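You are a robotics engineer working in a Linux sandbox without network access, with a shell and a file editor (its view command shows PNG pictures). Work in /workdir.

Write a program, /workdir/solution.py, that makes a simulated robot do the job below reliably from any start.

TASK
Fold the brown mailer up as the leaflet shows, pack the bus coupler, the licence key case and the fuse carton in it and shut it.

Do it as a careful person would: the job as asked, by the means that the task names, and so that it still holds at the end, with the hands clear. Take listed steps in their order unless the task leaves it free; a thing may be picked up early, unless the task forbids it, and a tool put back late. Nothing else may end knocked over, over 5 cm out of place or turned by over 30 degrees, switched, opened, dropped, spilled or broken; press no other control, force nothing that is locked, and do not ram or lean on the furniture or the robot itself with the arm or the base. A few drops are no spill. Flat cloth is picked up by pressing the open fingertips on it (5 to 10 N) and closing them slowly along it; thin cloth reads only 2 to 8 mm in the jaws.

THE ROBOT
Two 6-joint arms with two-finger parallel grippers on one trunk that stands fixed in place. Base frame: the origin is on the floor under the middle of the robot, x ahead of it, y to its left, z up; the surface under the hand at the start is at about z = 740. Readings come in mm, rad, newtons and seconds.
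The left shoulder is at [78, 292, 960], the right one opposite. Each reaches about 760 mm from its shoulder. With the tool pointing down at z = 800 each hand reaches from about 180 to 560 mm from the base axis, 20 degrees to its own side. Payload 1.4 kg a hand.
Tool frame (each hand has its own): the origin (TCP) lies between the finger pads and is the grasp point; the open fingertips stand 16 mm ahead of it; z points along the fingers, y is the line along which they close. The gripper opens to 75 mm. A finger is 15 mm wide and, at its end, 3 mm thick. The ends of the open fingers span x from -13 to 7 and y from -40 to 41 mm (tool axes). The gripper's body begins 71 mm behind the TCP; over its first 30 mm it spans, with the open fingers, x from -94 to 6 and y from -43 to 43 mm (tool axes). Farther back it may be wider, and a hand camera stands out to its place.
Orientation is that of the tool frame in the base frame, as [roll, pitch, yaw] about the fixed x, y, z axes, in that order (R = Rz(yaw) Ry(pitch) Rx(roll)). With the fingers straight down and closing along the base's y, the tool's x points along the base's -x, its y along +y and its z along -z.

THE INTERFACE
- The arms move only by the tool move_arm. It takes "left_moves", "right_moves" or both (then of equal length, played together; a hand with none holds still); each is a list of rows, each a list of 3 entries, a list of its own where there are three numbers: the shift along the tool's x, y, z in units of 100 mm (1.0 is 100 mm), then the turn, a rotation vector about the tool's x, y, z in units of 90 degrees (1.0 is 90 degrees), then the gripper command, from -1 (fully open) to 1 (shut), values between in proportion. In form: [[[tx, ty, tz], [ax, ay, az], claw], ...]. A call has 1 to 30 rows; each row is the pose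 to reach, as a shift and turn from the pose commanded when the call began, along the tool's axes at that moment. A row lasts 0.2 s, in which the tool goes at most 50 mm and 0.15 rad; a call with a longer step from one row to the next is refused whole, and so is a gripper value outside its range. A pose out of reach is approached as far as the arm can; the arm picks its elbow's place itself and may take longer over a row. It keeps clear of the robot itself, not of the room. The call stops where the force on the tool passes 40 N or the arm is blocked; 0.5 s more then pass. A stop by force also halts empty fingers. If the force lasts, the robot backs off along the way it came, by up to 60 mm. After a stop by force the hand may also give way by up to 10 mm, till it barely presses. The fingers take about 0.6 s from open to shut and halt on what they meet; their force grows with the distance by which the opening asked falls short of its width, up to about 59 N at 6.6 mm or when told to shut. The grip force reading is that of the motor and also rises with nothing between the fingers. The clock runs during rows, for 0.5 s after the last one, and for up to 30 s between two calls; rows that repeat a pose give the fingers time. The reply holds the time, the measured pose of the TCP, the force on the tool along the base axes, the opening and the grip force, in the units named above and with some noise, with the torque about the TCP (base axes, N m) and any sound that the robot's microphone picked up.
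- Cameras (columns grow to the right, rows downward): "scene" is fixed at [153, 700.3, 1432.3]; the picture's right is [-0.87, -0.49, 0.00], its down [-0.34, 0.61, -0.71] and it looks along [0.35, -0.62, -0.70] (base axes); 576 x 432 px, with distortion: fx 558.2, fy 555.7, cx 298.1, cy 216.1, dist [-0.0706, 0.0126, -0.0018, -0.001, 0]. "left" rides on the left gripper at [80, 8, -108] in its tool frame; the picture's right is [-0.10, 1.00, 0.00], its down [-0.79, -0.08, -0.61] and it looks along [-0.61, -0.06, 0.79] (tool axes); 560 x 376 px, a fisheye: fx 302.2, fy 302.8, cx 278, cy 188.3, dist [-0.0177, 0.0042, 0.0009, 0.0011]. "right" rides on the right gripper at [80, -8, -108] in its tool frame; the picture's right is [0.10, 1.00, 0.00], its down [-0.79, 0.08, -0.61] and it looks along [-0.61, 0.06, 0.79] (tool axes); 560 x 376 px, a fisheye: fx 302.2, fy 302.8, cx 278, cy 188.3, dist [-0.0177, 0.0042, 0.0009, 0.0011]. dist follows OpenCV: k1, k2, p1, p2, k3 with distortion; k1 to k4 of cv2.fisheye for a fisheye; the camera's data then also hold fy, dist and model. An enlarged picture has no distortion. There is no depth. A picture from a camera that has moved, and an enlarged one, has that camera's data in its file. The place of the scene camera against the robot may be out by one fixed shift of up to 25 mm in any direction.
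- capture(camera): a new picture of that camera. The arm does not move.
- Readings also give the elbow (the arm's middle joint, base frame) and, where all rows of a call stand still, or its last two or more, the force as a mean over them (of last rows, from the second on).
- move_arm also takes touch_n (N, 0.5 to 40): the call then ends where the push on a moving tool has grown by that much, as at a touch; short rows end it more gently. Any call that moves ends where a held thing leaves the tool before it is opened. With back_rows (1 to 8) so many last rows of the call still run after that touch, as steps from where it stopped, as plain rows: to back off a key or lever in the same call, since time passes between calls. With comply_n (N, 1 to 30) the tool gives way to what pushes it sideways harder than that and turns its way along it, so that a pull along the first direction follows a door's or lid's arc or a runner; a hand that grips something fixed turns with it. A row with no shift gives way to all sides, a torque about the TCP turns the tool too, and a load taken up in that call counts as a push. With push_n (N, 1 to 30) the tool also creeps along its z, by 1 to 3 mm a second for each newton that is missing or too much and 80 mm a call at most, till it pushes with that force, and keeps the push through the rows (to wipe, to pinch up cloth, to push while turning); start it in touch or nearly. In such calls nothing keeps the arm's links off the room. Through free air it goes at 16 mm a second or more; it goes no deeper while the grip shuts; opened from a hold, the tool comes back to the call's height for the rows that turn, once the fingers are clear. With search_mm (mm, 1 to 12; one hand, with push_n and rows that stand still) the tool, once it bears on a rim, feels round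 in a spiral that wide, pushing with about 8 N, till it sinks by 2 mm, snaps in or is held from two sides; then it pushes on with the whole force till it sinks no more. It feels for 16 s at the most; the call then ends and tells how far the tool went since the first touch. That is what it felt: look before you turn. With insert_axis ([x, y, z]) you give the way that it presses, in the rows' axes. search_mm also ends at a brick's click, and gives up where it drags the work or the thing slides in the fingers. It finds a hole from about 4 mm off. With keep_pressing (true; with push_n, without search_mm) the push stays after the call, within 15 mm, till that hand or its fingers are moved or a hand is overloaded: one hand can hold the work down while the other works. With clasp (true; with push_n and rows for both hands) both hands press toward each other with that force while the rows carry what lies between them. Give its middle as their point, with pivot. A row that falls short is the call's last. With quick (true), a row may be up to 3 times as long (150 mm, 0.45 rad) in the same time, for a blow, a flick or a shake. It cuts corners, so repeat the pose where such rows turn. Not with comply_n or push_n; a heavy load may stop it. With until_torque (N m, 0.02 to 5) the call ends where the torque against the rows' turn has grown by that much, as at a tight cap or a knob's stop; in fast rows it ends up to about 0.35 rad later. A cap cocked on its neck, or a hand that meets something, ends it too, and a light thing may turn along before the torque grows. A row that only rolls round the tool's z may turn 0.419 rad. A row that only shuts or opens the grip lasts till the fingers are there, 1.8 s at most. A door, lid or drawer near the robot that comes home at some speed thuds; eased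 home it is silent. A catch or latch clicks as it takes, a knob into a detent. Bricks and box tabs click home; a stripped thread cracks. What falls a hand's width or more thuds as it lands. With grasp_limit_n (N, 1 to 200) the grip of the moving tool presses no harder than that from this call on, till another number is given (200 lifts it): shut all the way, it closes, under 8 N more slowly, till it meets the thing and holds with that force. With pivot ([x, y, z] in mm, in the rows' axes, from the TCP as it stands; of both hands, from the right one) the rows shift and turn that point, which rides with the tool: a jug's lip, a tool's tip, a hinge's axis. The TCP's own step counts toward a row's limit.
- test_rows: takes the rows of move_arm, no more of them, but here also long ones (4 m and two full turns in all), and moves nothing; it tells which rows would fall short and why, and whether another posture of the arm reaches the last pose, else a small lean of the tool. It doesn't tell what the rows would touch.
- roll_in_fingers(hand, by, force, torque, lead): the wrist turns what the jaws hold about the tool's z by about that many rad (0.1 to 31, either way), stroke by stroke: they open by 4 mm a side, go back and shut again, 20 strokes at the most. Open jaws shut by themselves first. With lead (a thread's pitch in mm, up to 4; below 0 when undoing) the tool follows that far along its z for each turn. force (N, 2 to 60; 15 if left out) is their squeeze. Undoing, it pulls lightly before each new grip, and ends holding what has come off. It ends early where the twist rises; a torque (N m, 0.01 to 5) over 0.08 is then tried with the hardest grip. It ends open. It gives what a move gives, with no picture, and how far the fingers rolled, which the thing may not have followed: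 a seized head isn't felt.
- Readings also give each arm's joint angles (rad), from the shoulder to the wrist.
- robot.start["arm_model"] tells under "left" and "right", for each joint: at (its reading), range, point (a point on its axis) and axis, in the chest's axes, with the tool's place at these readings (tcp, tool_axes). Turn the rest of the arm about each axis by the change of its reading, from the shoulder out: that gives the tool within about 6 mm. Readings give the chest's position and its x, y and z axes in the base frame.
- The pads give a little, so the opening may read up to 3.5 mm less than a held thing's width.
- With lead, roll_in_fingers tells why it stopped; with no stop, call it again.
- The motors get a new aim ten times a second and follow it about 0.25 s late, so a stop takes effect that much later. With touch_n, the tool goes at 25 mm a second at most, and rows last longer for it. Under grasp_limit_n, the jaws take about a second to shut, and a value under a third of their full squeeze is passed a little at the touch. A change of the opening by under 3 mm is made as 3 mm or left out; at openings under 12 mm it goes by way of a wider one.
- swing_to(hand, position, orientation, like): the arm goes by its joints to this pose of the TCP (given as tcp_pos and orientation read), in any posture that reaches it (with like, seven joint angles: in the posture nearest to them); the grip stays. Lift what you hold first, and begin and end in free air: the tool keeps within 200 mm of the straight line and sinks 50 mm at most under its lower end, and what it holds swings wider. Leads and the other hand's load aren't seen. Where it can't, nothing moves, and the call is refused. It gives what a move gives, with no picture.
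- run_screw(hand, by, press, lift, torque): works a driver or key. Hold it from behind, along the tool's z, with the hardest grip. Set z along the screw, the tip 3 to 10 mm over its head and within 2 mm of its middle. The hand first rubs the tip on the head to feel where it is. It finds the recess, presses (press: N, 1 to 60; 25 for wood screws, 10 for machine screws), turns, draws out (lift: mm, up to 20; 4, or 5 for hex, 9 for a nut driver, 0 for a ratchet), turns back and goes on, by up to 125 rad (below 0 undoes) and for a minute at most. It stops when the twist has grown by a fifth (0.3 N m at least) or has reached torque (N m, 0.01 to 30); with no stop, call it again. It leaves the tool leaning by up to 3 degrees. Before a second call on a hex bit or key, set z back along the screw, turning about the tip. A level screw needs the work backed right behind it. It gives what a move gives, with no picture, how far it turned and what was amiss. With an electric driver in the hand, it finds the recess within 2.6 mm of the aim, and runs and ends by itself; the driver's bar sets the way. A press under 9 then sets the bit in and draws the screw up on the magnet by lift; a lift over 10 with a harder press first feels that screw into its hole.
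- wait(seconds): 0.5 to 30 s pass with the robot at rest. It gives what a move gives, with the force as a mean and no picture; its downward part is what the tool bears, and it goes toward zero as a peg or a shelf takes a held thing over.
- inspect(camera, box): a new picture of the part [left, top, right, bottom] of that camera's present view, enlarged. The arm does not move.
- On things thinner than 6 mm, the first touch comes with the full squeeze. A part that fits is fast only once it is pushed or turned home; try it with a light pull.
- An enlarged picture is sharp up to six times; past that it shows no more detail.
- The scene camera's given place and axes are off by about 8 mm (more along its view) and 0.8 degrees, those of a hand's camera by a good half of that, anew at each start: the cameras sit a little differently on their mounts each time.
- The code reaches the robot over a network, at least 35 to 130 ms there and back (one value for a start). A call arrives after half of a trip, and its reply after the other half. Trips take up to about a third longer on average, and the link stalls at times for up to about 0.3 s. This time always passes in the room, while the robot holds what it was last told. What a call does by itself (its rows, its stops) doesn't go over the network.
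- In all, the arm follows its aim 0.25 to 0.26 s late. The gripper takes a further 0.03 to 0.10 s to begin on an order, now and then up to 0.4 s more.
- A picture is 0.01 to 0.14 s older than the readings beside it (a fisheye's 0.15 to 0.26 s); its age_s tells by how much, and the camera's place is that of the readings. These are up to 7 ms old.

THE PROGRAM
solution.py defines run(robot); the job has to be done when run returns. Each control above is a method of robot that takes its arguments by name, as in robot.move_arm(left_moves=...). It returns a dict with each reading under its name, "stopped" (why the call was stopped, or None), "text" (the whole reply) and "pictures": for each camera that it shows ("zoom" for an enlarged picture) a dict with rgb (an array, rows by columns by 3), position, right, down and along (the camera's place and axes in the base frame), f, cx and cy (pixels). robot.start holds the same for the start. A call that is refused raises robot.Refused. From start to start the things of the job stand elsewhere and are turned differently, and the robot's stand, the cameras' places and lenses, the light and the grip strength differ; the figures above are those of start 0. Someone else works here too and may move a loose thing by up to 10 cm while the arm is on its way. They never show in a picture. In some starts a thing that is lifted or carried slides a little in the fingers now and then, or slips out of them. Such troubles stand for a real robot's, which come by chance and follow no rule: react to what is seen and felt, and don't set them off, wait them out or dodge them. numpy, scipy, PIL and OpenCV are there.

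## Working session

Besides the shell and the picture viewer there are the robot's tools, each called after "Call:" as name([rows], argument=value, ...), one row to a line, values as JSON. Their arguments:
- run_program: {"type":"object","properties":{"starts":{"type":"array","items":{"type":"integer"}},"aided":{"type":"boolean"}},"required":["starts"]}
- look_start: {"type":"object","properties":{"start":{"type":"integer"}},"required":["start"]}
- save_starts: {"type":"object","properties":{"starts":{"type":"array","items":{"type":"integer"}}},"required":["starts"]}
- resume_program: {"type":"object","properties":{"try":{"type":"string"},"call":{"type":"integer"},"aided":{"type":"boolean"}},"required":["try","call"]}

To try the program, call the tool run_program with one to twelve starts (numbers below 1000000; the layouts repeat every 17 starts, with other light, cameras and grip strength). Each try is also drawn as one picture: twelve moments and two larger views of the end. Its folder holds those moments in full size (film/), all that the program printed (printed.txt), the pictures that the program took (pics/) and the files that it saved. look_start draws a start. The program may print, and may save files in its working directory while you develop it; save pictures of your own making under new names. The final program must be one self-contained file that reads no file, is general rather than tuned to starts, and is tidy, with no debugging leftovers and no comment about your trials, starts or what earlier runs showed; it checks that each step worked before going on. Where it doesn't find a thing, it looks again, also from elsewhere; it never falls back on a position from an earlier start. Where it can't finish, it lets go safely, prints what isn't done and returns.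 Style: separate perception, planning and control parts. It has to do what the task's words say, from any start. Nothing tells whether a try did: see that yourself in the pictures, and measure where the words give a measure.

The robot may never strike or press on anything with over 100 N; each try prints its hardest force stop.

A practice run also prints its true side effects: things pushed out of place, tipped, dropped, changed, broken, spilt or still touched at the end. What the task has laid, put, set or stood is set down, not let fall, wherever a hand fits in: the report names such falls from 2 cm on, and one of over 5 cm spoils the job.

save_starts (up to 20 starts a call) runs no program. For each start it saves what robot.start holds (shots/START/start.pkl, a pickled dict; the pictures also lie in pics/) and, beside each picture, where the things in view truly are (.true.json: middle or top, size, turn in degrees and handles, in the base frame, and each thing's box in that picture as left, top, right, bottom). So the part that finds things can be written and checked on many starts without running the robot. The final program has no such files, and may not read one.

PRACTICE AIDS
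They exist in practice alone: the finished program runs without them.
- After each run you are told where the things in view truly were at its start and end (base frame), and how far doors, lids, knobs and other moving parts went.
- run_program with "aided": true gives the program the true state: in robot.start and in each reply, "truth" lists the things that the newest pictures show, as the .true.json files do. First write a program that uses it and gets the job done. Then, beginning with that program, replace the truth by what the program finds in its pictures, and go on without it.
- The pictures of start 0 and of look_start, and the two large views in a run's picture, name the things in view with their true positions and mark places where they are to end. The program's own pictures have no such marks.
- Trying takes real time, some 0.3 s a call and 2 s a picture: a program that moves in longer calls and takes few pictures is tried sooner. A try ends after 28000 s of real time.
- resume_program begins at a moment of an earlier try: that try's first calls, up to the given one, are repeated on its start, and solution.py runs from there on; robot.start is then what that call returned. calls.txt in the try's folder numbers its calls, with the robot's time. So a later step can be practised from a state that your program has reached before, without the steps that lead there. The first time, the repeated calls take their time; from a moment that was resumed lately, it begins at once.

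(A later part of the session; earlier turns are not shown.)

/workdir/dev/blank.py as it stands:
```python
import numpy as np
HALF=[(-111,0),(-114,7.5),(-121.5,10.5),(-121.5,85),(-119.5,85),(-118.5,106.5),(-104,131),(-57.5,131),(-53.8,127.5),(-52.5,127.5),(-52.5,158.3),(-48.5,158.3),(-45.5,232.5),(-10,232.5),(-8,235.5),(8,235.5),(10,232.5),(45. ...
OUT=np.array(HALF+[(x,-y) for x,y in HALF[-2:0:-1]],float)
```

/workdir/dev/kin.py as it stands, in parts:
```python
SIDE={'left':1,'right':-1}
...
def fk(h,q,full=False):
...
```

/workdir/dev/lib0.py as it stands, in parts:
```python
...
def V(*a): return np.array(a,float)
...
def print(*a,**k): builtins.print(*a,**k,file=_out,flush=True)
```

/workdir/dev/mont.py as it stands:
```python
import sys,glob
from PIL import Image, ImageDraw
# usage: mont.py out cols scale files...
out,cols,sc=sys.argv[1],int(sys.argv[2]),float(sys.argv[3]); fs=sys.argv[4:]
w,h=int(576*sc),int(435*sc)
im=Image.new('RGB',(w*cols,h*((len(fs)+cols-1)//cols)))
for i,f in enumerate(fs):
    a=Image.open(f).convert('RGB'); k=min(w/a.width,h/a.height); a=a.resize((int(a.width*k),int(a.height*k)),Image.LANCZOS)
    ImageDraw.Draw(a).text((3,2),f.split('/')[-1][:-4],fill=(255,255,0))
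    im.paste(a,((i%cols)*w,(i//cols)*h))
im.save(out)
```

Call:
run_program(starts=[4,7,15], aided=true)

```text
start 4: the program ran to its end; ended at 108 s after 69 calls; force stops 0; side effects: none; picture: runs/019_start4/film.png
truly, at the start (base frame, mm): brown mailer middle [416.0, 20.0, 741.0], turned -101.0 degrees; bus coupler middle [386.0, -275.0, 748.0], turned 7.0 degrees; brown mailer inside top [420.0, 19.0, 743.0], turned -101.0 degrees; licence key case middle [608.0, -228.0, 748.0], turned -155.0 degrees; fuse carton middle [596.0, 397.0, 748.0], turned 22.0 degrees; brown mailer right front ear middle [311.0, -70.0, 741.0], turned to -0.0 degrees (shut 90.0, open 0.0); brown mailer right wall top middle [385.0, -140.0, 741.0], turned to -0.0 degrees (shut 90.0, open 0.0); brown mailer right inner wall middle [378.0, -177.0, 741.0], turned to -0.0 degrees (shut 90.0, open 0.0); brown mailer right outer wall middle [392.0, -102.0, 741.0], turned to -0.0 degrees (shut 90.0, open 0.0); brown mailer left front ear middle [353.0, 142.0, 741.0], turned to -0.0 degrees (shut 90.0, open 0.0); brown mailer front wall middle [331.0, 36.0, 741.0], turned to 0.0 degrees (shut 90.0, open 0.0); brown mailer right back ear middle [479.0, -102.0, 741.0], turned to 0.0 degrees (shut 90.0, open 0.0); brown mailer left outer wall middle [440.0, 141.0, 741.0], turned to -0.0 degrees (shut 90.0, open 0.0); brown mailer left wall top middle [447.0, 180.0, 741.0], turned to -0.0 degrees (shut 90.0, open 0.0); brown mailer back wall middle [502.0, 3.0, 741.0], turned to -0.0 degrees (shut 90.0, open 0.0); brown mailer left inner wall middle [454.0, 217.0, 741.0], turned to -0.0 degrees (shut 90.0, open 0.0)
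truly, at the end (base frame, mm): brown mailer middle [416.0, 20.0, 741.0], turned -101.0 degrees; bus coupler middle [386.0, -275.0, 748.0], turned 7.0 degrees; brown mailer inside top [420.0, 19.0, 743.0], turned -101.0 degrees; licence key case middle [608.0, -228.0, 748.0], turned -155.0 degrees; fuse carton middle [596.0, 397.0, 748.0], turned 22.0 degrees; earplugs middle [352.0, -510.0, 762.0], turned -90.0 degrees; brown mailer right inner wall middle [378.0, -177.0, 741.0], turned to -0.0 degrees (shut 90.0, open 0.0); folded blue t-shirt middle [546.0, -462.0, 771.0], turned -89.0 degrees; brown mailer left inner wall middle [454.0, 217.0, 741.0], turned to -0.0 degrees (shut 90.0, open 0.0); folded blue t-shirt middle [548.0, -458.0, 750.0], turned -91.0 degrees; brown mailer left front ear middle [353.0, 142.0, 741.0], turned to -0.0 degrees (shut 90.0, open 0.0); brown mailer right wall top middle [385.0, -140.0, 741.0], turned to -0.0 degrees (shut 90.0, open 0.0); brown mailer left wall top middle [447.0, 180.0, 741.0], turned to -0.0 degrees (shut 90.0, open 0.0); brown mailer left outer wall middle [440.0, 141.0, 741.0], turned to -0.0 degrees (shut 90.0, open 0.0); brown mailer right outer wall middle [392.0, -102.0, 741.0], turned to -0.0 degrees (shut 90.0, open 0.0); brown mailer right front ear middle [311.0, -70.0, 741.0], turned to -0.0 degrees (shut 90.0, open 0.0)
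truly, parts that move: brown mailer right front ear turns from 90 (shut) to 0 (open) degrees: -0 at the start, -0 to -0 on the way, -0 at the end; brown mailer right wall top turns from 90 (shut) to 0 (open) degrees: -0 at the start, -0 to -0 on the way, -0 at the end; brown mailer right inner wall turns from 90 (shut) to 0 (open) degrees: -0 at the start, -0 to -0 on the way, -0 at the end; brown mailer right outer wall turns from 90 (shut) to 0 (open) degrees: -0 at the start, -0 to -0 on the way, -0 at the end; brown mailer left front ear turns from 90 (shut) to 0 (open) degrees: -0 at the start, -0 to -0 on the way, -0 at the end; brown mailer front wall turns from 90 (shut) to 0 (open) degrees: 0 at the start, 0 to 0 on the way, 0 at the end; brown mailer right back ear turns from 90 (shut) to 0 (open) degrees: 0 at the start, 0 to 0 on the way, 0 at the end; brown mailer left outer wall turns from 90 (shut) to 0 (open) degrees: -0 at the start, -0 to -0 on the way, -0 at the end

start 7: the program ran to its end; ended at 102 s after 69 calls; force stops 0; side effects: none; picture: runs/019_start7/film.png
truly, at the start (base frame, mm): brown mailer middle [434.0, -3.0, 741.0], turned -60.0 degrees; bus coupler middle [349.0, -296.0, 748.0], turned 136.0 degrees; brown mailer inside top [438.0, -1.0, 743.0], turned -60.0 degrees; licence key case middle [646.0, -298.0, 748.0], turned -129.0 degrees; fuse carton middle [598.0, 267.0, 748.0], turned -44.0 degrees; brown mailer left front ear middle [306.0, 48.0, 741.0], turned to -0.0 degrees (shut 90.0, open 0.0); brown mailer left outer wall middle [373.0, 105.0, 741.0], turned to -0.0 degrees (shut 90.0, open 0.0); brown mailer left wall top middle [353.0, 138.0, 741.0], turned to -0.0 degrees (shut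 90.0, open 0.0); brown mailer left inner wall middle [335.0, 171.0, 741.0], turned to -0.0 degrees (shut 90.0, open 0.0); brown mailer front wall middle [359.0, -46.0, 741.0], turned to 0.0 degrees (shut 90.0, open 0.0); brown mailer left back ear middle [455.0, 133.0, 741.0], turned to 0.0 degrees (shut 90.0, open 0.0); brown mailer right front ear middle [413.0, -139.0, 741.0], turned to -0.0 degrees (shut 90.0, open 0.0); brown mailer back wall middle [510.0, 40.0, 741.0], turned to -0.0 degrees (shut 90.0, open 0.0); brown mailer left lid wing middle [532.0, 172.0, 741.0], turned to 0.0 degrees (shut 90.0, open 0.0); brown mailer right outer wall middle [496.0, -111.0, 741.0], turned to -0.0 degrees (shut 90.0, open 0.0); brown mailer lid middle [584.0, 83.0, 741.0], turned to -0.0 degrees (shut 90.0, open 0.0)
truly, at the end (base frame, mm): brown mailer middle [434.0, -3.0, 741.0], turned -60.0 degrees; bus coupler middle [349.0, -296.0, 748.0], turned 136.0 degrees; brown mailer inside top [438.0, -1.0, 743.0], turned -60.0 degrees; licence key case middle [646.0, -298.0, 748.0], turned -129.0 degrees; fuse carton middle [598.0, 267.0, 748.0], turned -44.0 degrees; earplugs middle [352.0, -560.0, 762.0], turned -90.0 degrees; brown mailer left inner wall middle [335.0, 171.0, 741.0], turned to -0.0 degrees (shut 90.0, open 0.0); folded blue t-shirt middle [546.0, -512.0, 771.0], turned -89.0 degrees; brown mailer left wall top middle [353.0, 138.0, 741.0], turned to -0.0 degrees (shut 90.0, open 0.0); folded blue t-shirt middle [549.0, -508.0, 750.0], turned -91.0 degrees; brown mailer right front ear middle [413.0, -139.0, 741.0], turned to -0.0 degrees (shut 90.0, open 0.0); brown mailer left outer wall middle [373.0, 105.0, 741.0], turned to -0.0 degrees (shut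 90.0, open 0.0)
truly, parts that move: brown mailer left front ear turns from 90 (shut) to 0 (open) degrees: -0 at the start, -0 to -0 on the way, -0 at the end; brown mailer left outer wall turns from 90 (shut) to 0 (open) degrees: -0 at the start, -0 to -0 on the way, -0 at the end; brown mailer left wall top turns from 90 (shut) to 0 (open) degrees: -0 at the start, -0 to -0 on the way, -0 at the end; brown mailer left inner wall turns from 90 (shut) to 0 (open) degrees: -0 at the start, -0 to -0 on the way, -0 at the end; brown mailer front wall turns from 90 (shut) to 0 (open) degrees: 0 at the start, 0 to 0 on the way, 0 at the end; brown mailer left back ear turns from 90 (shut) to 0 (open) degrees: 0 at the start, 0 to 0 on the way, 0 at the end; brown mailer right front ear turns from 90 (shut) to 0 (open) degrees: -0 at the start, -0 to -0 on the way, -0 at the end; brown mailer back wall turns from 90 (shut) to 0 (open) degrees: -0 at the start, -0 to -0 on the way, -0 at the end

start 15: the program ran to its end; ended at 104 s after 69 calls; force stops 0; side effects: none; picture: runs/019_start15/film.png
truly, at the start (base frame, mm): brown mailer middle [450.0, -11.0, 741.0], turned -78.0 degrees; bus coupler middle [613.0, -157.0, 748.0], turned 20.0 degrees; brown mailer inside top [454.0, -10.0, 743.0], turned -78.0 degrees; licence key case middle [655.0, -274.0, 748.0], turned -55.0 degrees; fuse carton middle [491.0, 379.0, 748.0], turned 33.0 degrees; brown mailer right front ear middle [390.0, -134.0, 741.0], turned to -0.0 degrees (shut 90.0, open 0.0); brown mailer front wall middle [366.0, -29.0, 741.0], turned to 0.0 degrees (shut 90.0, open 0.0); brown mailer left front ear middle [344.0, 76.0, 741.0], turned to -0.0 degrees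 (shut 90.0, open 0.0); brown mailer left wall top middle [416.0, 148.0, 741.0], turned to -0.0 degrees (shut 90.0, open 0.0); brown mailer left inner wall middle [408.0, 186.0, 741.0], turned to -0.0 degrees (shut 90.0, open 0.0); brown mailer right outer wall middle [477.0, -132.0, 741.0], turned to -0.0 degrees (shut 90.0, open 0.0); brown mailer left outer wall middle [424.0, 111.0, 741.0], turned to -0.0 degrees (shut 90.0, open 0.0); brown mailer right wall top middle [485.0, -170.0, 741.0], turned to -0.0 degrees (shut 90.0, open 0.0); brown mailer right inner wall middle [493.0, -207.0, 741.0], turned to -0.0 degrees (shut 90.0, open 0.0); brown mailer left back ear middle [511.0, 113.0, 741.0], turned to 0.0 degrees (shut 90.0, open 0.0); brown mailer right back ear middle [557.0, -98.0, 741.0], turned to 0.0 degrees (shut 90.0, open 0.0)
truly, at the end (base frame, mm): brown mailer middle [450.0, -11.0, 741.0], turned -78.0 degrees; bus coupler middle [613.0, -157.0, 748.0], turned 20.0 degrees; brown mailer inside top [454.0, -10.0, 743.0], turned -78.0 degrees; licence key case middle [655.0, -274.0, 748.0], turned -55.0 degrees; fuse carton middle [491.0, 379.0, 748.0], turned 33.0 degrees; earplugs middle [402.0, -510.0, 762.0], turned -90.0 degrees; brown mailer left inner wall middle [408.0, 186.0, 741.0], turned to -0.0 degrees (shut 90.0, open 0.0); brown mailer right front ear middle [390.0, -134.0, 741.0], turned to -0.0 degrees (shut 90.0, open 0.0); folded blue t-shirt middle [595.0, -462.0, 771.0], turned -89.0 degrees; brown mailer left wall top middle [416.0, 148.0, 741.0], turned to -0.0 degrees (shut 90.0, open 0.0); brown mailer right inner wall middle [493.0, -207.0, 741.0], turned to -0.0 degrees (shut 90.0, open 0.0); folded blue t-shirt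 middle [598.0, -458.0, 750.0], turned -91.0 degrees; brown mailer right wall top middle [485.0, -170.0, 741.0], turned to -0.0 degrees (shut 90.0, open 0.0)
truly, parts that move: brown mailer right front ear turns from 90 (shut) to 0 (open) degrees: -0 at the start, -0 to -0 on the way, -0 at the end; brown mailer front wall turns from 90 (shut) to 0 (open) degrees: 0 at the start, 0 to 0 on the way, 0 at the end; brown mailer left front ear turns from 90 (shut) to 0 (open) degrees: -0 at the start, -0 to -0 on the way, -0 at the end; brown mailer left wall top turns from 90 (shut) to 0 (open) degrees: -0 at the start, -0 to -0 on the way, -0 at the end; brown mailer left inner wall turns from 90 (shut) to 0 (open) degrees: -0 at the start, -0 to -0 on the way, -0 at the end; brown mailer right outer wall turns from 90 (shut) to 0 (open) degrees: -0 at the start, -0 to -0 on the way, -0 at the end; brown mailer left outer wall turns from 90 (shut) to 0 (open) degrees: -0 at the start, -0 to -0 on the way, -0 at the end; brown mailer right wall top turns from 90 (shut) to 0 (open) degrees: -0 at the start, -0 to -0 on the way, -0 at the end
```

```bash
cd /workdir; python3 dev/mont.py tmp/m.png 4 0.62 $(ls runs/019_start7/pics/*.png | tail -32 | sed -n '1~2p'); python3 - <<'EOF'
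import pickle,json
L=pickle.load(open('/workdir/runs/019_start7/log.pkl','rb'))
print(L[2][1].keys()); print(L[2][1]['taken'])
print(L[1][1]['text'][:900])
EOF
head -40 runs/019_start7/out.txt
```

```text
dict_keys(['stopped', 'text', 'taken', 'truth'])

time: 6.3
left_tcp_pos: [397.6, 21.7, 867.6]
left_orientation: [-3.093, 0.023, 2.852]
left_force: [-1.1, 1.9, -0.6]
left_mean force: [-3.49, 2.34, -0.43]
left_moment: [-0.03, -0.02, -0.01]
left_gripper_width: 0.0
left_grip_force: 46.2
left_joint angles: [0.641, 0.848, 0.0, 1.065, 1.189, 1.532, 0.353]
left_elbow: [235.0, 169.9, 1134.0]
right_tcp_pos: [227.9, -430.0, 1000.5]
right_orientation: [-3.135, -0.007, 3.14]
right_force: [0.8, 0.2, -0.1]
right_mean force: [-0.51, 0.49, -0.29]
right_moment: [-0.02, 0.04, 0.03]
right_gripper_width: 75.1
right_grip_force: 0.0
right_joint angles: [-0.545, -0.086, 0.0, 1.827, 1.401, 1.581, -0.543]
right_elbow: [57.9, -299.0, 1223.2]
left joints allow a turn about the tool's z of: [2.443, -1.745]
chest position: [-0.0, 0.1, 959.9]
chest axes: [[1.0, 0.0, 0.0], [0.0, 1.0, 0.0], [0.0, 0.0, 1.0]]
 l t=6.3 p [397.6  21.7 867.6] err [-2.7  1.3  0.4] rot [ 0.1 -0.4 -0.2] F [-1.1  1.9 -0.6] w 0.0 46.2
 l t=8.2 p [428.6  66.6 847.6] err [-0.5  1.6 -1.5] rot [ 0.3 -0.   0.2] F [ 1.1 -0.7  0.2] w 0.0 46.2
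 l t=11.2 p [440.2  85.6 882.5] err [-0.6  0.6 -2.7] rot [0.2 0.7 0.1] F [1.8 0.1 0.1] w 0.0 46.0
 l t=13.4 p [437.3  23.6 881.7] err [ 0.6  0.3 -2.9] rot [0.2 0.6 0.2] F [ 1.   0.3 -0.3] w 0.0 45.8
 l t=15.8 p [464.7  -6.7 861.4] err [-0.3 -0.6  1.8] rot [ 0.4 -0.4 -0.2] F [-1.2  1.2 -0.1] w 0.0 46.2
 l t=18.7 p [384.2  27.8 894.3] err [-0.4 -0.  -3.3] rot [ 0.5  0.2 -0.1] F [ 1.  -0.2 -1.6] w 0.0 45.8
 l t=20.5 p [394.6 151.3 826.9] err [-0.7 -2.   0.6] rot [0.2 0.4 0. ] F [ 2.3 -1.4 -0.2] w 0.0 45.8
 l t=22.9 p [380.6 -46.7 836.1] err [-0.1  0.9 -0.3] rot [-0.2 -0.4 -0.2] F [-1.2  1.   1.1] w 0.0 46.3
 l t=25.9 p [456.5  61.9 839.1] err [-1.1 -0.7 -3.1] rot [0.2 0.4 0.2] F [-1.6  1.5 -0.9] w 0.0 46.0
 l t=27.9 p [459.3  46.9 853.8] err [-0.3 -0.7  1.1] rot [ 0.1 -0.1 -0.1] F [-1.9  0.6 -0.3] w 0.0 45.9
 l t=30.4 p [435.4  50.1 844.5] err [-1.5 -0.  -4.5] rot [ 0.6  0.2 -0.3] F [ 0.8 -0.8 -0.2] w 0.0 46.2
 l t=32.4 p [468.6  58.1 827.6] err [-0.2 -0.9  1.6] rot [ 0.1 -0.   0. ] F [-1.   0.   0.6] w 0.0 46.3
 l t=36.4 p [450.3 113.1 953. ] err [ 0.8  1.1 -1.3] rot [0.1 0.5 0.1] F [ 0.2 -0.2  0. ] w 0.0 45.9
 l t=40.8 p [431.1   3.5 831.4] err [-0.5 -0.  -4.4] rot [ 0.4  0.3 -0.3] F [ 0.6  0.4 -0.5] w 0.0 46.2
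 l t=45.0 p [381.3 130.3 937.1] err [ 0.3 -0.1 -0.9] rot [-0.   0.4  0.2] F [ 1.3 -0.2 -0.7] w 0.0 46.3
 l t=46.9 p [388.1  42.8 837.8] err [-3.1  3.2 -1.8] rot [0.3 0.  0.5] F [-0.9  0.9 -0.5] w 0.0 45.8
 r t=57.4 p [524.8 -52.3 835.2] err [-0.7 -1.6  2.3] rot [ 0.1 -0.4 -0.2] F [0.9 0.6 0.7] w 0.0 44.0
 r t=59.4 p [394.8 -95.9 911.2] err [ 1.5 -2.2  0.3] rot [-0.3  0.  -0.1] F [2.6 1.7 0.3] w 0.0 44.2
 r t=63.6 p [409.4 -15.7 843.6] err [1.1 0.2 1.3] rot [-0.2 -0.3  0.2] F [-1.2 -0.2  0.1] w 0.0 44.0
 r t=67.5 p [ 492.6 -129.2  860.1] err [-1.2 -0.8 -2. ] rot [-0.4  0.2 -0. ] F [ 0.8  0.  -0.7] w 0.0 44.2
 r t=69.7 p [ 379.  -156.1  850.5] err [-1.4  0.9 -1.8] rot [0. 0. 0.] F [0.9 0.9 0.3] w 0.0 44.7
 r t=71.5 p [464.4 -64.9 881.8] err [-1.8 -0.8  1.4] rot [ 0.2 -0.1 -0.2] F [-1.4 -1.1  0.9] w 0.0 44.2
 r t=73.3 p [384.  -65.6 825.8] err [ 2.2 -0.6 -1. ] rot [-0.1  0.2 -0.4] F [ 1.2  0.9 -0.6] w 0.0 43.9
 r t=76.8 p [ 422.8 -128.4  888.5] err [-0.4  0.3  1.7] rot [-0.  -0.5  0.4] F [-2.  -1.3  0.1] w 0.0 43.6
 r t=78.8 p [406.7 -52.7 821.9] err [ 0.2 -2.5 -3.5] rot [-0.4  0.2 -0.6] F [ 0.5 -0.1 -0.9] w 0.0 44.3
 r t=80.4 p [413.3 -93.4 899.5] err [-1.1 -4.   0.7] rot [-0.  -0.1 -0.1] F [-3.6 -0.6 -1.4] w 0.0 44.3
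 r t=82.0 p [ 490.7 -132.4  858.2] err [-0.4 -2.   0.5] rot [-0.2 -0.3  0.2] F [ 0.1  0.  -0.2] w 0.0 44.2
 r t=83.6 p [ 431.  -143.2  841.8] err [ 0.7 -2.5 -4.2] rot [-0.   0.2 -0.5] F [-3.2 -1.2 -0.8] w 0.0 44.5
 r t=88.2 p [452.6  24.3 826.4] err [-0.9  0.1  1. ] rot [ 0.1 -0.2 -0. ] F [-0.9 -1.2  0.4] w 0.0 44.4
 r t=89.8 p [466.7   5.3 827.2] err [-0.9 -0.3  0.9] rot [ 0.3 -0.2  0.5] F [-1.6 -1.2  0.1] w 0.0 43.9
 r t=94.3 p [ 398.4 -158.8  898.7] err [-0.3 -0.2 -1.9] rot [-0.1  0.2 -0.3] F [ 1.5  1.1 -1.2] w 0.0 44.0
 r t=96.7 p [ 399.9 -106.8  911.6] err [ 2.1 -1.1  0. ] rot [ 0.2 -0.1 -0.4] F [0.1 0.6 0.2] w 0.0 44.3
```

View /workdir/tmp/m.png

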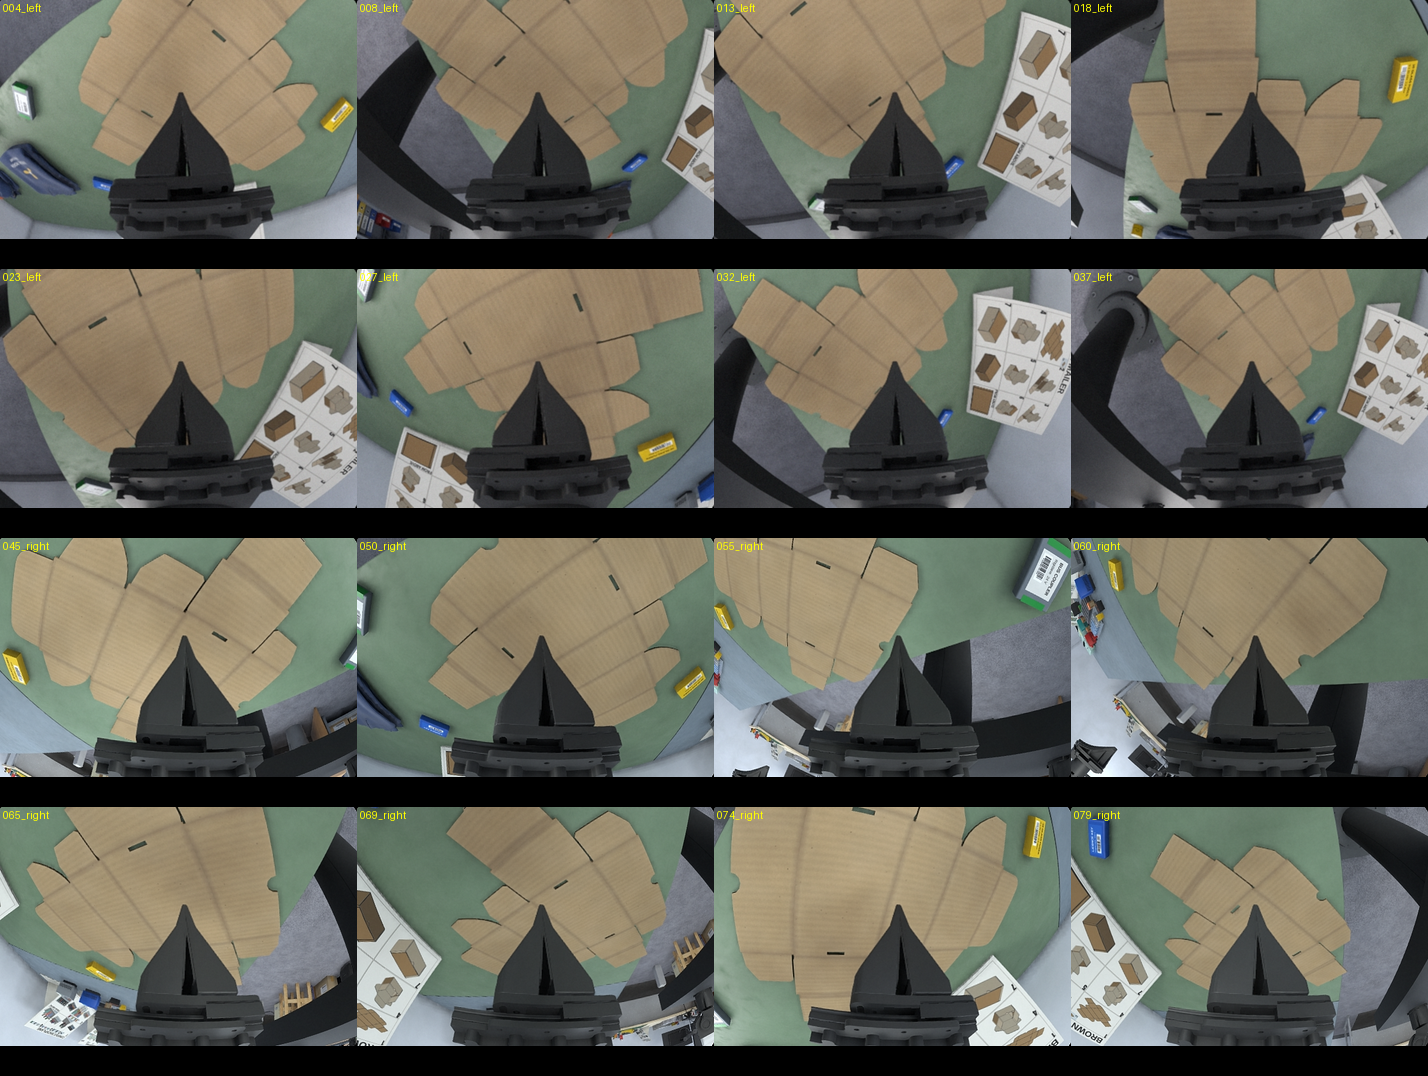

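```bash
cd /workdir/dev; cat > vis0.py <<'EOF'
import json,glob,pickle,numpy as np,cv2
from scipy.spatial.transform import Rotation as Rot
from scipy.ndimage import map_coordinates, gaussian_filter
from blank import OUT
np.set_printoptions(suppress=True,precision=1,linewidth=200)
def load(f):
    c=json.load(open(f[:-4]+'.json')); c['rgb']=cv2.imread(f)[...,::-1].copy(); return c
def pose(c): return np.array(c['position'],float),Rot.from_matrix(np.column_stack([c['right'],c['down'],c['along']])).as_matrix()
def proj(c,Q):
    x,y,z=Q[...,0],Q[...,1],Q[...,2]; r=np.hypot(x,y)+1e-9; k=c['dist']
    t=np.arctan2(r,z); t2=t*t; f=t*(1+t2*(k[0]+t2*(k[1]+t2*(k[2]+t2*k[3]))))/r
    return np.stack([c['cx']+c['f']*x*f,c['cy']+c['fy']*y*f],-1)
def samples(poly,step):
    P=[];N=[]
    for a,b in zip(poly,np.roll(poly,-1,0)):
        L=np.linalg.norm(b-a)
        if L<9: continue
        n=max(1,int((L-6)/step)); t=(3+(L-6)*(np.arange(n)+.5)/n)/L
        P.append(a+np.outer(t,b-a)); d=(b-a)/L; N.append(np.tile([-d[1],d[0]],(n,1)))
    return np.vstack(P),np.vstack(N)
SP,SN=samples(OUT,4)
SP=np.column_stack([SP,np.full(len(SP),3.)]); SN=np.column_stack([SN,np.zeros(len(SN))])
def feat(rgb):
    f=gaussian_filter(rgb.astype('f'),(.6,.6,0))
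    return f
def fit(c,p,R,rounds=(30,20,12,6,4,3,3),dbg=None):
    """p,R camera pose in box frame"""
    im=feat(c['rgb']); H,W=im.shape[:2]; l=np.log(im+4)
    a=l[...,0]-l[...,1]; b=l[...,1]-l[...,2]
    uv=proj(c,(np.array([[x,y,3] for x in range(-100,200,20) for y in range(-60,61,20)])-p)@R).astype(int)
    ok=(uv[:,0]>0)&(uv[:,0]<W)&(uv[:,1]>0)&(uv[:,1]<H)
    px=im[uv[ok,1],uv[ok,0]]; px=px[px.sum(1)>200]; card=np.median(px,0); a0=np.log(card[0]/card[1]); b0=np.log(card[1]/card[2])
    lum=im.sum(2)/card.sum()
    cm=np.exp(-((a-a0)/.13)**2-((b-b0)/.2)**2)*np.clip((lum-.3)/.2,0,1)
    dark=cv2.dilate(cv2.morphologyEx(((lum<.5)&(np.abs(a-a0+.19)<.12)).astype('u1'),cv2.MORPH_OPEN,np.ones((5,5))),np.ones((7,7)))
    red=(im[...,0]/card[0])
    for w in rounds:
        Q=(SP-p)@R; u=proj(c,Q); n=proj(c,(SP+SN-p)@R)-u
        t=proj(c,(SP+np.cross([0,0,1],SN)-p)@R)-u; m=np.column_stack([t[:,1],-t[:,0]]); m/=np.linalg.norm(m,axis=1)[:,None]; m*=np.sign((m*n).sum(1))[:,None]
        s=np.arange(-w-2,w+2.01,.5); g=u[:,None]+s[None,:,None]*m[:,None]
        ok=(u[:,0]>4)&(u[:,0]<W-5)&(u[:,1]>4)&(u[:,1]<H-5)
        get=lambda I:map_coordinates(I,[g[...,1],g[...,0]],order=1,mode='nearest')
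        v=get(cm); d=v[:,:-8]-v[:,8:]
        if w<=4:
            r=get(red); e=r[:,3:-5]-r[:,5:-3]; e=e*(d>.3)
        else: e=d
        i=np.clip(np.argmax(e,1),1,e.shape[1]-2); k=np.arange(len(i)); y0,y1,y2=e[k,i-1],e[k,i],e[k,i+1]
        off=s[4:-4][i]+.5*np.clip((y0-y2)/(2*(y0-2*y1+y2)-1e-9),-1,1)
        tg=u+off[:,None]*m
        ok&=(d[k,i]>.4)&(map_coordinates(dark,[tg[:,1],tg[:,0]],order=0,mode='nearest')==0)
        for it in range(5):
            def res(x): return ((proj(c,(SP[ok]-p-x[:3])@(Rot.from_rotvec(x[3:]/200).as_matrix()@R))-tg[ok])*m[ok]).sum(1)
            r0=res(np.zeros(6)); J=np.column_stack([(res(np.eye(6)[j]*.1)-r0)/.1 for j in range(6)])
            wt=1/(1+(r0/max(.5,w/4))**2)
            x=-np.linalg.solve(J.T@(J*wt[:,None])+np.eye(6)*(.3 if w>6 else .02),J.T@(wt*r0))
            p=p+x[:3]; R=Rot.from_rotvec(x[3:]/200).as_matrix()@R
    if dbg:
        o=cv2.resize(c['rgb'][...,::-1],None,fx=2,fy=2)
        for q,k in zip(proj(c,(SP-p)@R),ok): cv2.circle(o,(int(2*q[0]+1),int(2*q[1]+1)),1,(0,255,0) if k else (0,0,255),-1)
        cv2.imwrite(dbg,o)
    return p,R,ok.sum(),np.median(np.abs(r0)),(np.flatnonzero(ok),r0,np.linalg.norm(n,axis=1)[ok])
LOCAL={'front wall':(-87,0),'back wall':(87.2,0),'left outer wall':(0,123.6),'right outer wall':(0,-123.6),'left inner wall':(0,200.5),'right inner wall':(0,-200.5),'left wall top':(0,162.7),'right wall top':(0,-162.7),'lid':(172.5,0),'':(0,0)}
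def truepose(T):
    A=[];B=[]
    for t in T:
        if t['name'].startswith('brown mailer') and t['name'][13:] in LOCAL: A.append(LOCAL[t['name'][13:]]); B.append(t['centre'][:2])
    A=np.array(A);B=np.array(B); a=A-A.mean(0); b=B-B.mean(0)
    yaw=np.arctan2((a[:,0]*b[:,1]-a[:,1]*b[:,0]).sum(),(a*b).sum()); R=Rot.from_euler('z',yaw).as_matrix()
    return np.append(B.mean(0)-R[:2,:2]@A.mean(0),740),R
EOF
cat > cal1.py <<'EOF'
from vis0 import *
import sys
out={}
for run in sys.argv[1:]:
    L=pickle.load(open(run+'/log.pkl','rb'))
    T={t['name']:t for l in L for t in l[1].get('truth',[])}
    C,B=truepose(T.values()); fs=sorted(glob.glob(run+'/pics/*.png'))[3:]
    idx=[i for i,l in enumerate(L) if l[0]=='pic']; D=[]
    for f,i in zip(fs,idx):
        c=load(f); h=f[:-4].split('_')[-1]; r=L[i-1][1]
        p,R=pose(c); p1,R1,n,e,rr=fit(c,B.T@(p-C),B.T@R,dbg='/workdir/tmp/fit_%s.png'%f[-14:-4].split('/')[-1][:3])
        p1=C+B@p1; R1=B@R1; dR=R1@R.T
        Rt=Rot.from_euler('xyz',r[h+'_orientation']).as_matrix(); tip=np.array(r[h+'_tcp_pos'])+16*Rt[:,2]
        et=p1+dR@(tip-p)-tip; w=Rot.from_matrix(dR).as_rotvec()
        print(h[0],n,'%.2f'%e,'tip err',et,'rot',np.degrees(w),'| tool',Rt.T@et,np.degrees(Rt.T@w))
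        D.append(dict(h=h,q=np.array(r[h+'_joint angles'])[[0,1,3,4,5,6]],tip=tip,Rt=Rt,et=et,w=w,n=n,e=e,rr=rr,qprev=np.array(L[i-3][1].get(h+'_joint angles',np.zeros(7)))[[0,1,3,4,5,6]] if i>=3 else None))
    pickle.dump(D,open(run+'/cal.pkl','wb'))
EOF
python3 cal1.py ../runs/019_start7
```

```text
l 195 0.16 tip err [-0.4 -5.5  5.8] rot [-0.1 -1.7  0. ] | tool [-1.4 -5.7 -5.5] [-0.3 -1.7  0.1]
l 181 0.18 tip err [-1.1 -0.4  6.3] rot [ 0.2 -1.7  0.2] | tool [-0.4 -3.8 -5.2] [-0.9 -1.4  0.7]
l 180 0.17 tip err [-2.8 -2.   6.9] rot [-0.4 -1.2  0. ] | tool [-3.1 -2.2 -6.8] [-1.3 -0.2  0.1]
l 148 0.15 tip err [-8.6  1.4  6.8] rot [-0.3 -1.1 -0. ] | tool [ -3.1  -1.7 -10.5] [-1.   0.5  0.2]
l 142 0.16 tip err [-7.4 -4.7  5.8] rot [-0.5 -1.1 -0.3] | tool [-4.  -5.5 -8. ] [-1.  -0.7  0.1]
l 191 0.14 tip err [-0.6 -2.5  5.7] rot [-0.1 -1.8 -0. ] | tool [-1.3 -4.3 -4.3] [-0.8 -1.4  0.7]
l 203 0.14 tip err [-2.5 -6.8  6.9] rot [-0.4 -1.6 -0.3] | tool [-3.9 -5.9 -7. ] [-1.  -1.3  0.2]
l 202 0.17 tip err [ 0.5 -5.2  5.8] rot [-0.2 -1.7  0. ] | tool [-0.5 -5.4 -5.7] [ 0.3 -1.7  0. ]
l 139 0.13 tip err [-7.5 -6.2  6.7] rot [-0.5 -1.3 -0.3] | tool [-4.2 -6.4 -9.1] [-1.1 -0.9  0.1]
l 177 0.14 tip err [-4.  -5.8  6.4] rot [-0.2 -1.7 -0.1] | tool [-1.6 -7.  -6.2] [-0.9 -1.4  0.3]
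l 193 0.20 tip err [ 0.5 -3.8  6.2] rot [ 0.2 -1.8 -0.1] | tool [ 0.6 -5.1 -5.2] [ 0.1 -1.7  0.5]
l 149 0.20 tip err [-1.   1.4  5.5] rot [ 0.4 -1.7  0.2] | tool [ 1.4 -2.9 -4.8] [-0.4 -1.3  1.1]
l 202 0.13 tip err [-7.9 -2.   6. ] rot [-0.6 -1.3  0. ] | tool [-3.  -4.4 -8.6] [-1.4 -0.4 -0.2]
l 128 0.18 tip err [-0.5  1.4  6.5] rot [ 0.4 -1.6  0.2] | tool [ 1.3 -3.3 -5.6] [ 0.2 -1.4  1. ]
l 208 0.16 tip err [-6.  -2.4  6.6] rot [-0.7 -1.4  0. ] | tool [-3.3 -3.6 -7.9] [-1.4 -0.6 -0.1]
l 175 0.19 tip err [-2.   1.2  7.8] rot [-0.3 -1.4  0. ] | tool [-1.8 -1.1 -7.9] [-1.3  0.4  0.3]
r 230 0.16 tip err [ 6.2  1.6 -4.4] rot [-1.1  2.3  4.5] | tool [ 3.7 -4.8  4.8] [-2.3 -1.4 -4.4]
r 199 0.15 tip err [11.1 -2.6 -4. ] rot [-1.5  1.9  4.6] | tool [ 5.4 -9.8  4.6] [-2.7  0.5 -4.4]
r 200 0.13 tip err [ -1.4 -11.2  -1.8] rot [-1.3  2.2  4.7] | tool [ -2.3 -11.1   1.5] [ 1.8  1.8 -4.7]
r 213 0.12 tip err [ 6.9 -1.2 -3.7] rot [-2.5  1.7  4.8] | tool [ 2.  -5.1  5.8] [-2.7  0.7 -4.9]
r 188 0.15 tip err [ 6.2  5.4 -1.4] rot [-0.9  0.8  4.7] | tool [ 0.9 -7.6  3.4] [-2.  -1.1 -4.2]
r 193 0.15 tip err [ 8.4  0.3 -3.8] rot [-1.2  1.9  4.6] | tool [ 4.6 -6.8  4.3] [-2.6 -0.5 -4.4]
r 157 0.11 tip err [ 6.8  0.5 -4. ] rot [-2.5 -0.2  4.2] | tool [ 5.6 -2.   5.3] [-2.4 -0.7 -4.3]
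r 264 0.11 tip err [ 6.9 -5.  -1.5] rot [-0.9  2.2  4.8] | tool [ 0.1 -8.5  1.7] [-1.7  1.9 -4.7]
r 204 0.13 tip err [10.6 -7.2 -3.7] rot [-2.3  1.2  4.7] | tool [  7.5 -10.3   3.9] [-2.3  1.5 -4.6]
r 223 0.13 tip err [10.  -2.9 -2.8] rot [-0.5  1.5  4.8] | tool [  1.8 -10.5   1.6] [-2.3  1.1 -4.3]
r 255 0.10 tip err [ 7.1 -3.5 -2.7] rot [-0.7  1.4  4.7] | tool [ 1.2 -7.9  2.2] [-2.2  1.3 -4.2]
r 223 0.12 tip err [ 8.3 -2.  -2.2] rot [-1.   1.3  4.6] | tool [ 1.9 -8.2  2.6] [-2.4  0.7 -4.2]
r 162 0.13 tip err [ -5.  -11.   -8.7] rot [-2.1  0.9  4.5] | tool [ -6.6 -12.9   3.4] [ 2.5  0.6 -4.4]
r 158 0.14 tip err [-7.8 -7.2 -6.4] rot [-1.6  1.8  4.9] | tool [ -4.5 -10.8   4. ] [ 2.5  0.  -4.8]
r 255 0.12 tip err [ 7.1 -3.7 -2.1] rot [-1.2  2.2  4.8] | tool [-0.  -7.8  2.9] [-2.   1.6 -4.8]
r 220 0.14 tip err [ 9.6 -0.3 -3.1] rot [-1.6  2.3  4.4] | tool [ 4.  -8.3  4. ] [-2.7  0.1 -4.5]
```

```bash
cd /workdir/dev; python3 cal1.py ../runs/019_start4 ../runs/019_start15 | awk 'NR%3==1'; cat > cal2.py <<'EOF'
import pickle,sys,numpy as np
from scipy.spatial.transform import Rotation as Rot
exec(open('lib0.py').read().split('class Dev')[0]); exec(open('kin.py').read())
def axes(h,q):
    s=SIDE[h]; p,R,F=fk(h,q,True)
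    A=[(F[0][0],V(0,0,-s)),(F[1][0],F[1][1][:,1]),(F[2][0],F[2][1][:,1]),(F[3][0],F[3][1][:,1]),(F[4][0],s*F[4][1][:,0]),(F[4][0],s*F[4][1][:,2])]
    com=[(F[1][0]+F[2][0])/2,(F[2][0]+F[3][0])/2,(F[3][0]+F[4][0])/2,F[4][0]+R[:,2]*30,F[4][0]+R@V(10,0,90)]; m=[1.47,.98,.47,.4,.7]
    tau=[sum(np.cross(com[k]-A[j][0],V(0,0,-9.81*m[k]))@A[j][1] for k in range(max(0,j-1),5))/1000 for j in range(6)]
    return p,R,A,np.array(tau)
for run in sys.argv[1:]:
  D=pickle.load(open(run+'/cal.pkl','rb'))
  for h in ('left','right'):
    X=[];Y=[];T=[]
    for d in D:
        if d['h']!=h: continue
        p,R,A,tau=axes(h,d['q']); tip=d['tip']
        J=np.array([np.r_[np.cross(a,tip-o),a*150] for o,a in A]).T*np.pi/180
        E=np.zeros((6,6)); E[:3,:3]=R; cam=tip+R@V(80,0,-124)
        for k in range(3): E[:,3+k]=np.r_[np.cross(R[:,k],tip-cam),R[:,k]*150]*np.pi/180
        X.append((J,E,J*tau,J*np.tanh(tau/.05),np.eye(6)[:,:3])); Y.append(np.r_[d['et'],d['w']*150]); T.append(tau)
    Y=np.concatenate(Y)
    for name,use in (('off+cam',(0,1)),('+flex',(0,1,2)),('+lash',(0,1,2,3)),('+base',(0,1,2,3,4))):
        M=np.vstack([np.hstack([x[k] for k in use]) for x in X]); sig=np.concatenate([[np.full(6,2.),V(4,4,4,.4,.4,.4),np.full(6,.5),np.full(6,.5),np.full(3,2)][k] for k in use])
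        c=np.linalg.solve(M.T@M+np.diag(.5/sig**2),M.T@Y); r=(Y-M@c).reshape(-1,6)
        np.set_printoptions(precision=2)
        print(run[-7:],h[0],name,'rms',np.sqrt((r**2).mean(0)),c if name=='+lash' else '')
EOF
python3 cal2.py ../runs/019_start*
```

```text
l 229 0.18 tip err [ 6.8 -3.2 -9. ] rot [ 1.2 -1.2 -0. ] | tool [-7.2 -0.7  9.2] [-1.5 -0.8  0.1]
l 150 0.12 tip err [-1.9 -4.4 -6.4] rot [ 1.5 -0.9  1. ] | tool [-5.5 -2.4  5.2] [0.4 2.  0.3]
l 232 0.14 tip err [ 3.2 -7.3 -6.4] rot [ 1.5 -0.8 -0.2] | tool [-7.6 -2.2  6.4] [-1.5  0.7  0.2]
l 204 0.21 tip err [ 3.7 -6.  -7. ] rot [ 1.4 -0.8 -0. ] | tool [-5.9 -1.9  7.7] [-1.6  0.4  0.2]
l 212 0.12 tip err [-0.3 -6.3 -6.6] rot [ 1.5 -0.7  0.6] | tool [-6.2 -2.4  6.3] [-0.6  1.7  0.1]
l 134 0.17 tip err [-2.  -4.9 -5.4] rot [ 2.3 -1.3  0.3] | tool [-3.8 -0.4  6.5] [-0.   2.6  0.2]
r 224 0.19 tip err [ 3.  -9.8 -0.2] rot [-3.8  0.6  0.8] | tool [-6.  -8.3  0.1] [ 3.8 -0.6 -0.9]
r 183 0.14 tip err [ 3.2 -3.7  0.7] rot [-3.   0.8  0.4] | tool [ 4.8 -0.8 -1. ] [-2.3  2.  -0.5]
r 169 0.12 tip err [ 5.2 -7.1  0.1] rot [-3.2  0.4 -0.1] | tool [ 6.6 -5.8 -0.9] [-0.3  3.2 -0.5]
r 219 0.13 tip err [ 3.9 -4.7  0.6] rot [-2.9  1.1  0.1] | tool [ 4.1 -4.4 -1.4] [-1.   2.9 -0.1]
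r 219 0.12 tip err [ 4.6 -3.7  2. ] rot [-3.1  0.9  0.5] | tool [ 0.7 -6.  -1.6] [ 0.6  3.1 -0.9]
l 198 0.15 tip err [ 1.2 -4.7 -5.5] rot [ 1.6 -0.6  3.3] | tool [-1.7 -0.5  7.1] [-2.4 -1.4 -2.5]
l 212 0.17 tip err [ 1.2 -6.1 -6.6] rot [ 1.5 -1.6  3.2] | tool [-3.4 -1.6  8.3] [-2.4 -1.7 -2.5]
l 217 0.21 tip err [ 2.  -4.1 -6.7] rot [ 1.2 -2.   3.3] | tool [-1.7 -2.8  7.4] [-0.7 -2.9 -2.8]
l 119 0.19 tip err [-0.1 -5.3 -5.2] rot [ 0.9 -0.   3.1] | tool [0.7 0.1 7.4] [-0.2 -2.4 -2.1]
l 230 0.14 tip err [-2.9 -3.3  4.1] rot [-1.8 -1.   3.8] | tool [-4.1  3.1 -3. ] [-1.7  2.4 -3.2]
r 201 0.14 tip err [-0.5 -4.9  1.5] rot [-2.3 -0.2 -2.1] | tool [-1.1 -4.8 -1.7] [ 2.1 -1.   2. ]
r 156 0.10 tip err [ 2.7 -6.4  0.4] rot [-0.8  1.2 -1.8] | tool [ 5.9  2.4 -2.8] [-1.2  0.7  1.9]
r 213 0.14 tip err [ 1.9 -5.5  1.8] rot [-1.4  0.2 -1.8] | tool [ 4.6 -2.5 -3. ] [0.4 1.3 1.9]
r 178 0.16 tip err [-2.2 -5.4 -1.7] rot [-2.   1.1 -2.2] | tool [-3.1 -5.1 -0.7] [ 1.8 -1.7  2. ]
r 218 0.15 tip err [ 2.7 -4.4  3.2] rot [-0.9 -0.  -2. ] | tool [ 5.1 -1.2 -3.1] [-0.3  1.   1.9]
r 245 0.14 tip err [ 0.3 -5.1  2.4] rot [-1.7 -0.4 -2. ] | tool [ 2.3 -4.5 -2.4] [1.8 0.6 1.9]
start15 l off+cam rms [1.18 1.13 1.18 0.42 0.78 0.44] 
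start15 l +flex rms [0.75 0.91 0.53 0.56 0.62 0.43] 
start15 l +lash rms [0.7  0.9  0.51 0.64 0.57 0.38] [ 1.34 -2.49  1.11 -3.05  2.56  4.4  -1.91  2.5   2.16  0.21 -0.03 -0.22  0.    0.12  0.28 -0.29  0.08  0.    0.   -0.16  0.07 -0.1   0.13  0.15]
start15 l +base rms [0.47 0.75 0.34 0.33 0.24 0.24] 
start15 r off+cam rms [0.79 1.22 0.6  0.32 0.19 0.32] 
start15 r +flex rms [0.68 1.24 0.29 0.28 0.19 0.32] 
start15 r +lash rms [0.66 1.21 0.29 0.27 0.23 0.29] [ 0.14  1.37 -1.77  0.82  1.32  1.82  1.72 -1.35 -5.3   0.4  -0.43  0.11  0.   -0.04  0.21  0.23 -0.11 -0.01  0.    0.09 -0.11 -0.04  0.17 -0.1 ]
start15 r +base rms [0.58 0.99 0.28 0.3  0.2  0.3 ] 
_start4 l off+cam rms [0.78 0.84 0.65 0.53 0.41 0.29] 
_start4 l +flex rms [0.79 0.76 0.52 0.54 0.33 0.27] 
_start4 l +lash rms [0.6  0.64 0.46 0.56 0.32 0.27] [ 0.82 -0.2  -0.68 -0.73  2.13  0.58 -6.33 -1.25  5.8   0.41  0.25  0.    0.    0.02  0.23  0.15 -0.58  0.    0.   -0.01 -0.04 -0.    0.33  0.01]
_start4 l +base rms [0.52 0.6  0.44 0.49 0.24 0.21] 
_start4 r off+cam rms [0.97 1.83 1.55 0.57 0.65 0.29] 
_start4 r +flex rms [0.77 1.76 0.54 0.51 0.57 0.29] 
_start4 r +lash rms [0.77 1.75 0.53 0.5  0.57 0.28] [ 0.07  4.   -3.58  2.87  1.93 -0.68 -2.08 -1.16 -7.25  0.36 -0.16 -0.    0.   -0.15  0.18  0.22 -0.12 -0.    0.    0.25 -0.22 -0.15  0.05 -0.08]
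_start4 r +base rms [0.63 1.05 0.32 0.23 0.25 0.26] 
_start7 l off+cam rms [0.99 0.96 0.5  0.45 0.68 0.39] 
_start7 l +flex rms [0.82 0.78 0.34 0.52 0.44 0.36] 
_start7 l +lash rms [0.73 0.72 0.32 0.58 0.43 0.36] [ 0.66 -1.27 -0.19 -1.9   0.85  0.46  0.69 -2.89 -7.94  0.12 -0.32  0.04  0.    0.06  0.32 -0.14 -0.07  0.01  0.   -0.08 -0.01 -0.    0.24  0.07]
_start7 l +base rms [0.59 0.63 0.22 0.37 0.27 0.3 ] 
_start7 r off+cam rms [1.35 2.06 1.78 0.63 0.56 0.37] 
_start7 r +flex rms [1.06 2.02 0.68 0.54 0.65 0.38] 
_start7 r +lash rms [1.06 2.01 0.67 0.56 0.65 0.38] [-0.68  4.2  -3.23  2.34 -0.73 -5.23 -0.71 -4.53 -5.21  0.    0.03 -0.14  0.   -0.16  0.13  0.23 -0.1  -0.01  0.    0.26 -0.2  -0.06 -0.06 -0.09]
_start7 r +base rms [0.8  1.38 0.56 0.24 0.25 0.38] 
```

```bash
cd /workdir/dev; cat > cal3.py <<'EOF'
import pickle,sys,glob,numpy as np
src=open('cal2.py').read().split('for run in')[0]; exec(src)
import builtins; print=builtins.print
np.set_printoptions(precision=2)
rows=[];Y=[];k=0
sets=[]
for run in sorted(glob.glob('../runs/019_*')):
  D=pickle.load(open(run+'/cal.pkl','rb'))
  for h in ('left','right'):
    S=[]
    for d in D:
        if d['h']!=h: continue
        p,R,A,tau=axes(h,d['q']); tip=d['tip']
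        J=np.array([np.r_[np.cross(a,tip-o),a*150] for o,a in A]).T*np.pi/180
        E=np.zeros((6,6)); E[:3,:3]=R; cam=tip+R@V(80,0,-124)
        for k in range(3): E[:,3+k]=np.r_[np.cross(R[:,k],tip-cam),R[:,k]*150]*np.pi/180
        dq=np.sign(d['q']-d['qprev']) if d['qprev'] is not None and d['qprev'].any() else np.zeros(6)
        S.append((np.hstack([J,E]),np.hstack([J*tau,J*np.tanh(tau/.05),J*dq]),np.r_[d['et'],d['w']*150],tau,np.eye(6)[:,:3]))
    sets.append(S)
print('tau',np.array([s[3] for S in sets for s in S]).mean(0),np.array([s[3] for S in sets for s in S]).std(0))
for use in (range(0),range(6),range(12),range(18)):
  for base in (0,1):
    n=len(sets); w=12+3*base; M=[];Y=[]
    for i,S in enumerate(sets):
        for a,b,y,_,t in S:
            m=np.zeros((6,w*n+len(use))); m[:,w*i:w*i+12]=a; m[:,w*n:]=b[:,list(use)]
            if base: m[:,w*i+12:w*i+15]=t
            M.append(m);Y.append(y)
    M=np.vstack(M);Y=np.concatenate(Y); sig=np.r_[np.tile(np.r_[np.full(6,2.5),4,4,4,.4,.4,.4,[3]*3*base],n),np.full(len(use),.5)]
    c=np.linalg.solve(M.T@M+np.diag(.4/sig**2),M.T@Y); r=(Y-M@c).reshape(-1,6)
    print(len(use),base,np.sqrt((r**2).mean(0)),c[w*n:])
print(c[:w*n].reshape(n,-1))
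EOF
python3 cal3.py
```

```text
tau [0.   9.91 5.1  0.32 0.06 0.  ] [0.   1.65 0.25 0.27 0.17 0.02]
0 0 [1.03 1.42 1.16 0.49 0.57 0.35] []
0 1 [0.71 1.02 0.5  0.34 0.28 0.3 ] []
6 0 [1.02 1.42 1.12 0.49 0.54 0.35] [ 0.   -0.02 -0.04  0.05  0.44  0.23]
6 1 [0.65 0.96 0.43 0.34 0.23 0.29] [0.   0.03 0.22 0.1  0.45 0.05]
12 0 [1.02 1.41 1.09 0.49 0.57 0.36] [ 0.   -0.02 -0.06  0.06 -0.12 -0.01  0.    0.19 -0.02  0.04  0.14  0.1 ]
12 1 [0.62 0.92 0.41 0.33 0.24 0.29] [ 0.    0.03  0.19  0.17 -0.35 -0.01  0.   -0.09 -0.08 -0.    0.21  0.03]
18 0 [0.91 1.1  1.06 0.53 0.59 0.32] [ 0.   -0.   -0.06  0.02 -0.07 -0.02  0.    0.16 -0.01  0.02  0.06  0.   -0.13 -0.06  0.    0.04 -0.12  0.01]
18 1 [0.4  0.54 0.41 0.3  0.21 0.22] [ 0.    0.01  0.22  0.18 -0.27 -0.02  0.   -0.   -0.16 -0.    0.15 -0.13 -0.13 -0.03 -0.05 -0.04 -0.09 -0.01]
[[ 0.73 -0.1  -0.61 -2.63  2.35  3.97 -2.36  1.99  1.52 -0.03  0.18 -0.14 -8.27 -0.05  0.18]
 [ 0.21 -0.04 -0.67  0.71  1.37  1.88  2.1  -1.83 -4.67  0.4  -0.5   0.1   3.37  1.75 -1.5 ]
 [ 0.26  0.08 -0.64 -0.68  1.94  0.09 -6.47 -1.07  5.32  0.27  0.23  0.02 -2.49 -3.12  0.05]
 [ 0.71  0.21 -0.97  2.45  2.08 -0.09 -2.41 -1.73 -4.23  0.34 -0.2   0.03 10.59  1.6  -1.77]
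 [-0.03 -0.09 -0.89 -1.3   0.62 -0.12  0.31 -2.95 -8.34 -0.07 -0.25  0.07 -5.96 -2.07 -1.45]
 [-0.35 -0.07 -0.29  1.86 -0.66 -5.02 -0.8  -4.94 -1.68 -0.02 -0.02 -0.03 10.96  3.69 -1.33]]
```

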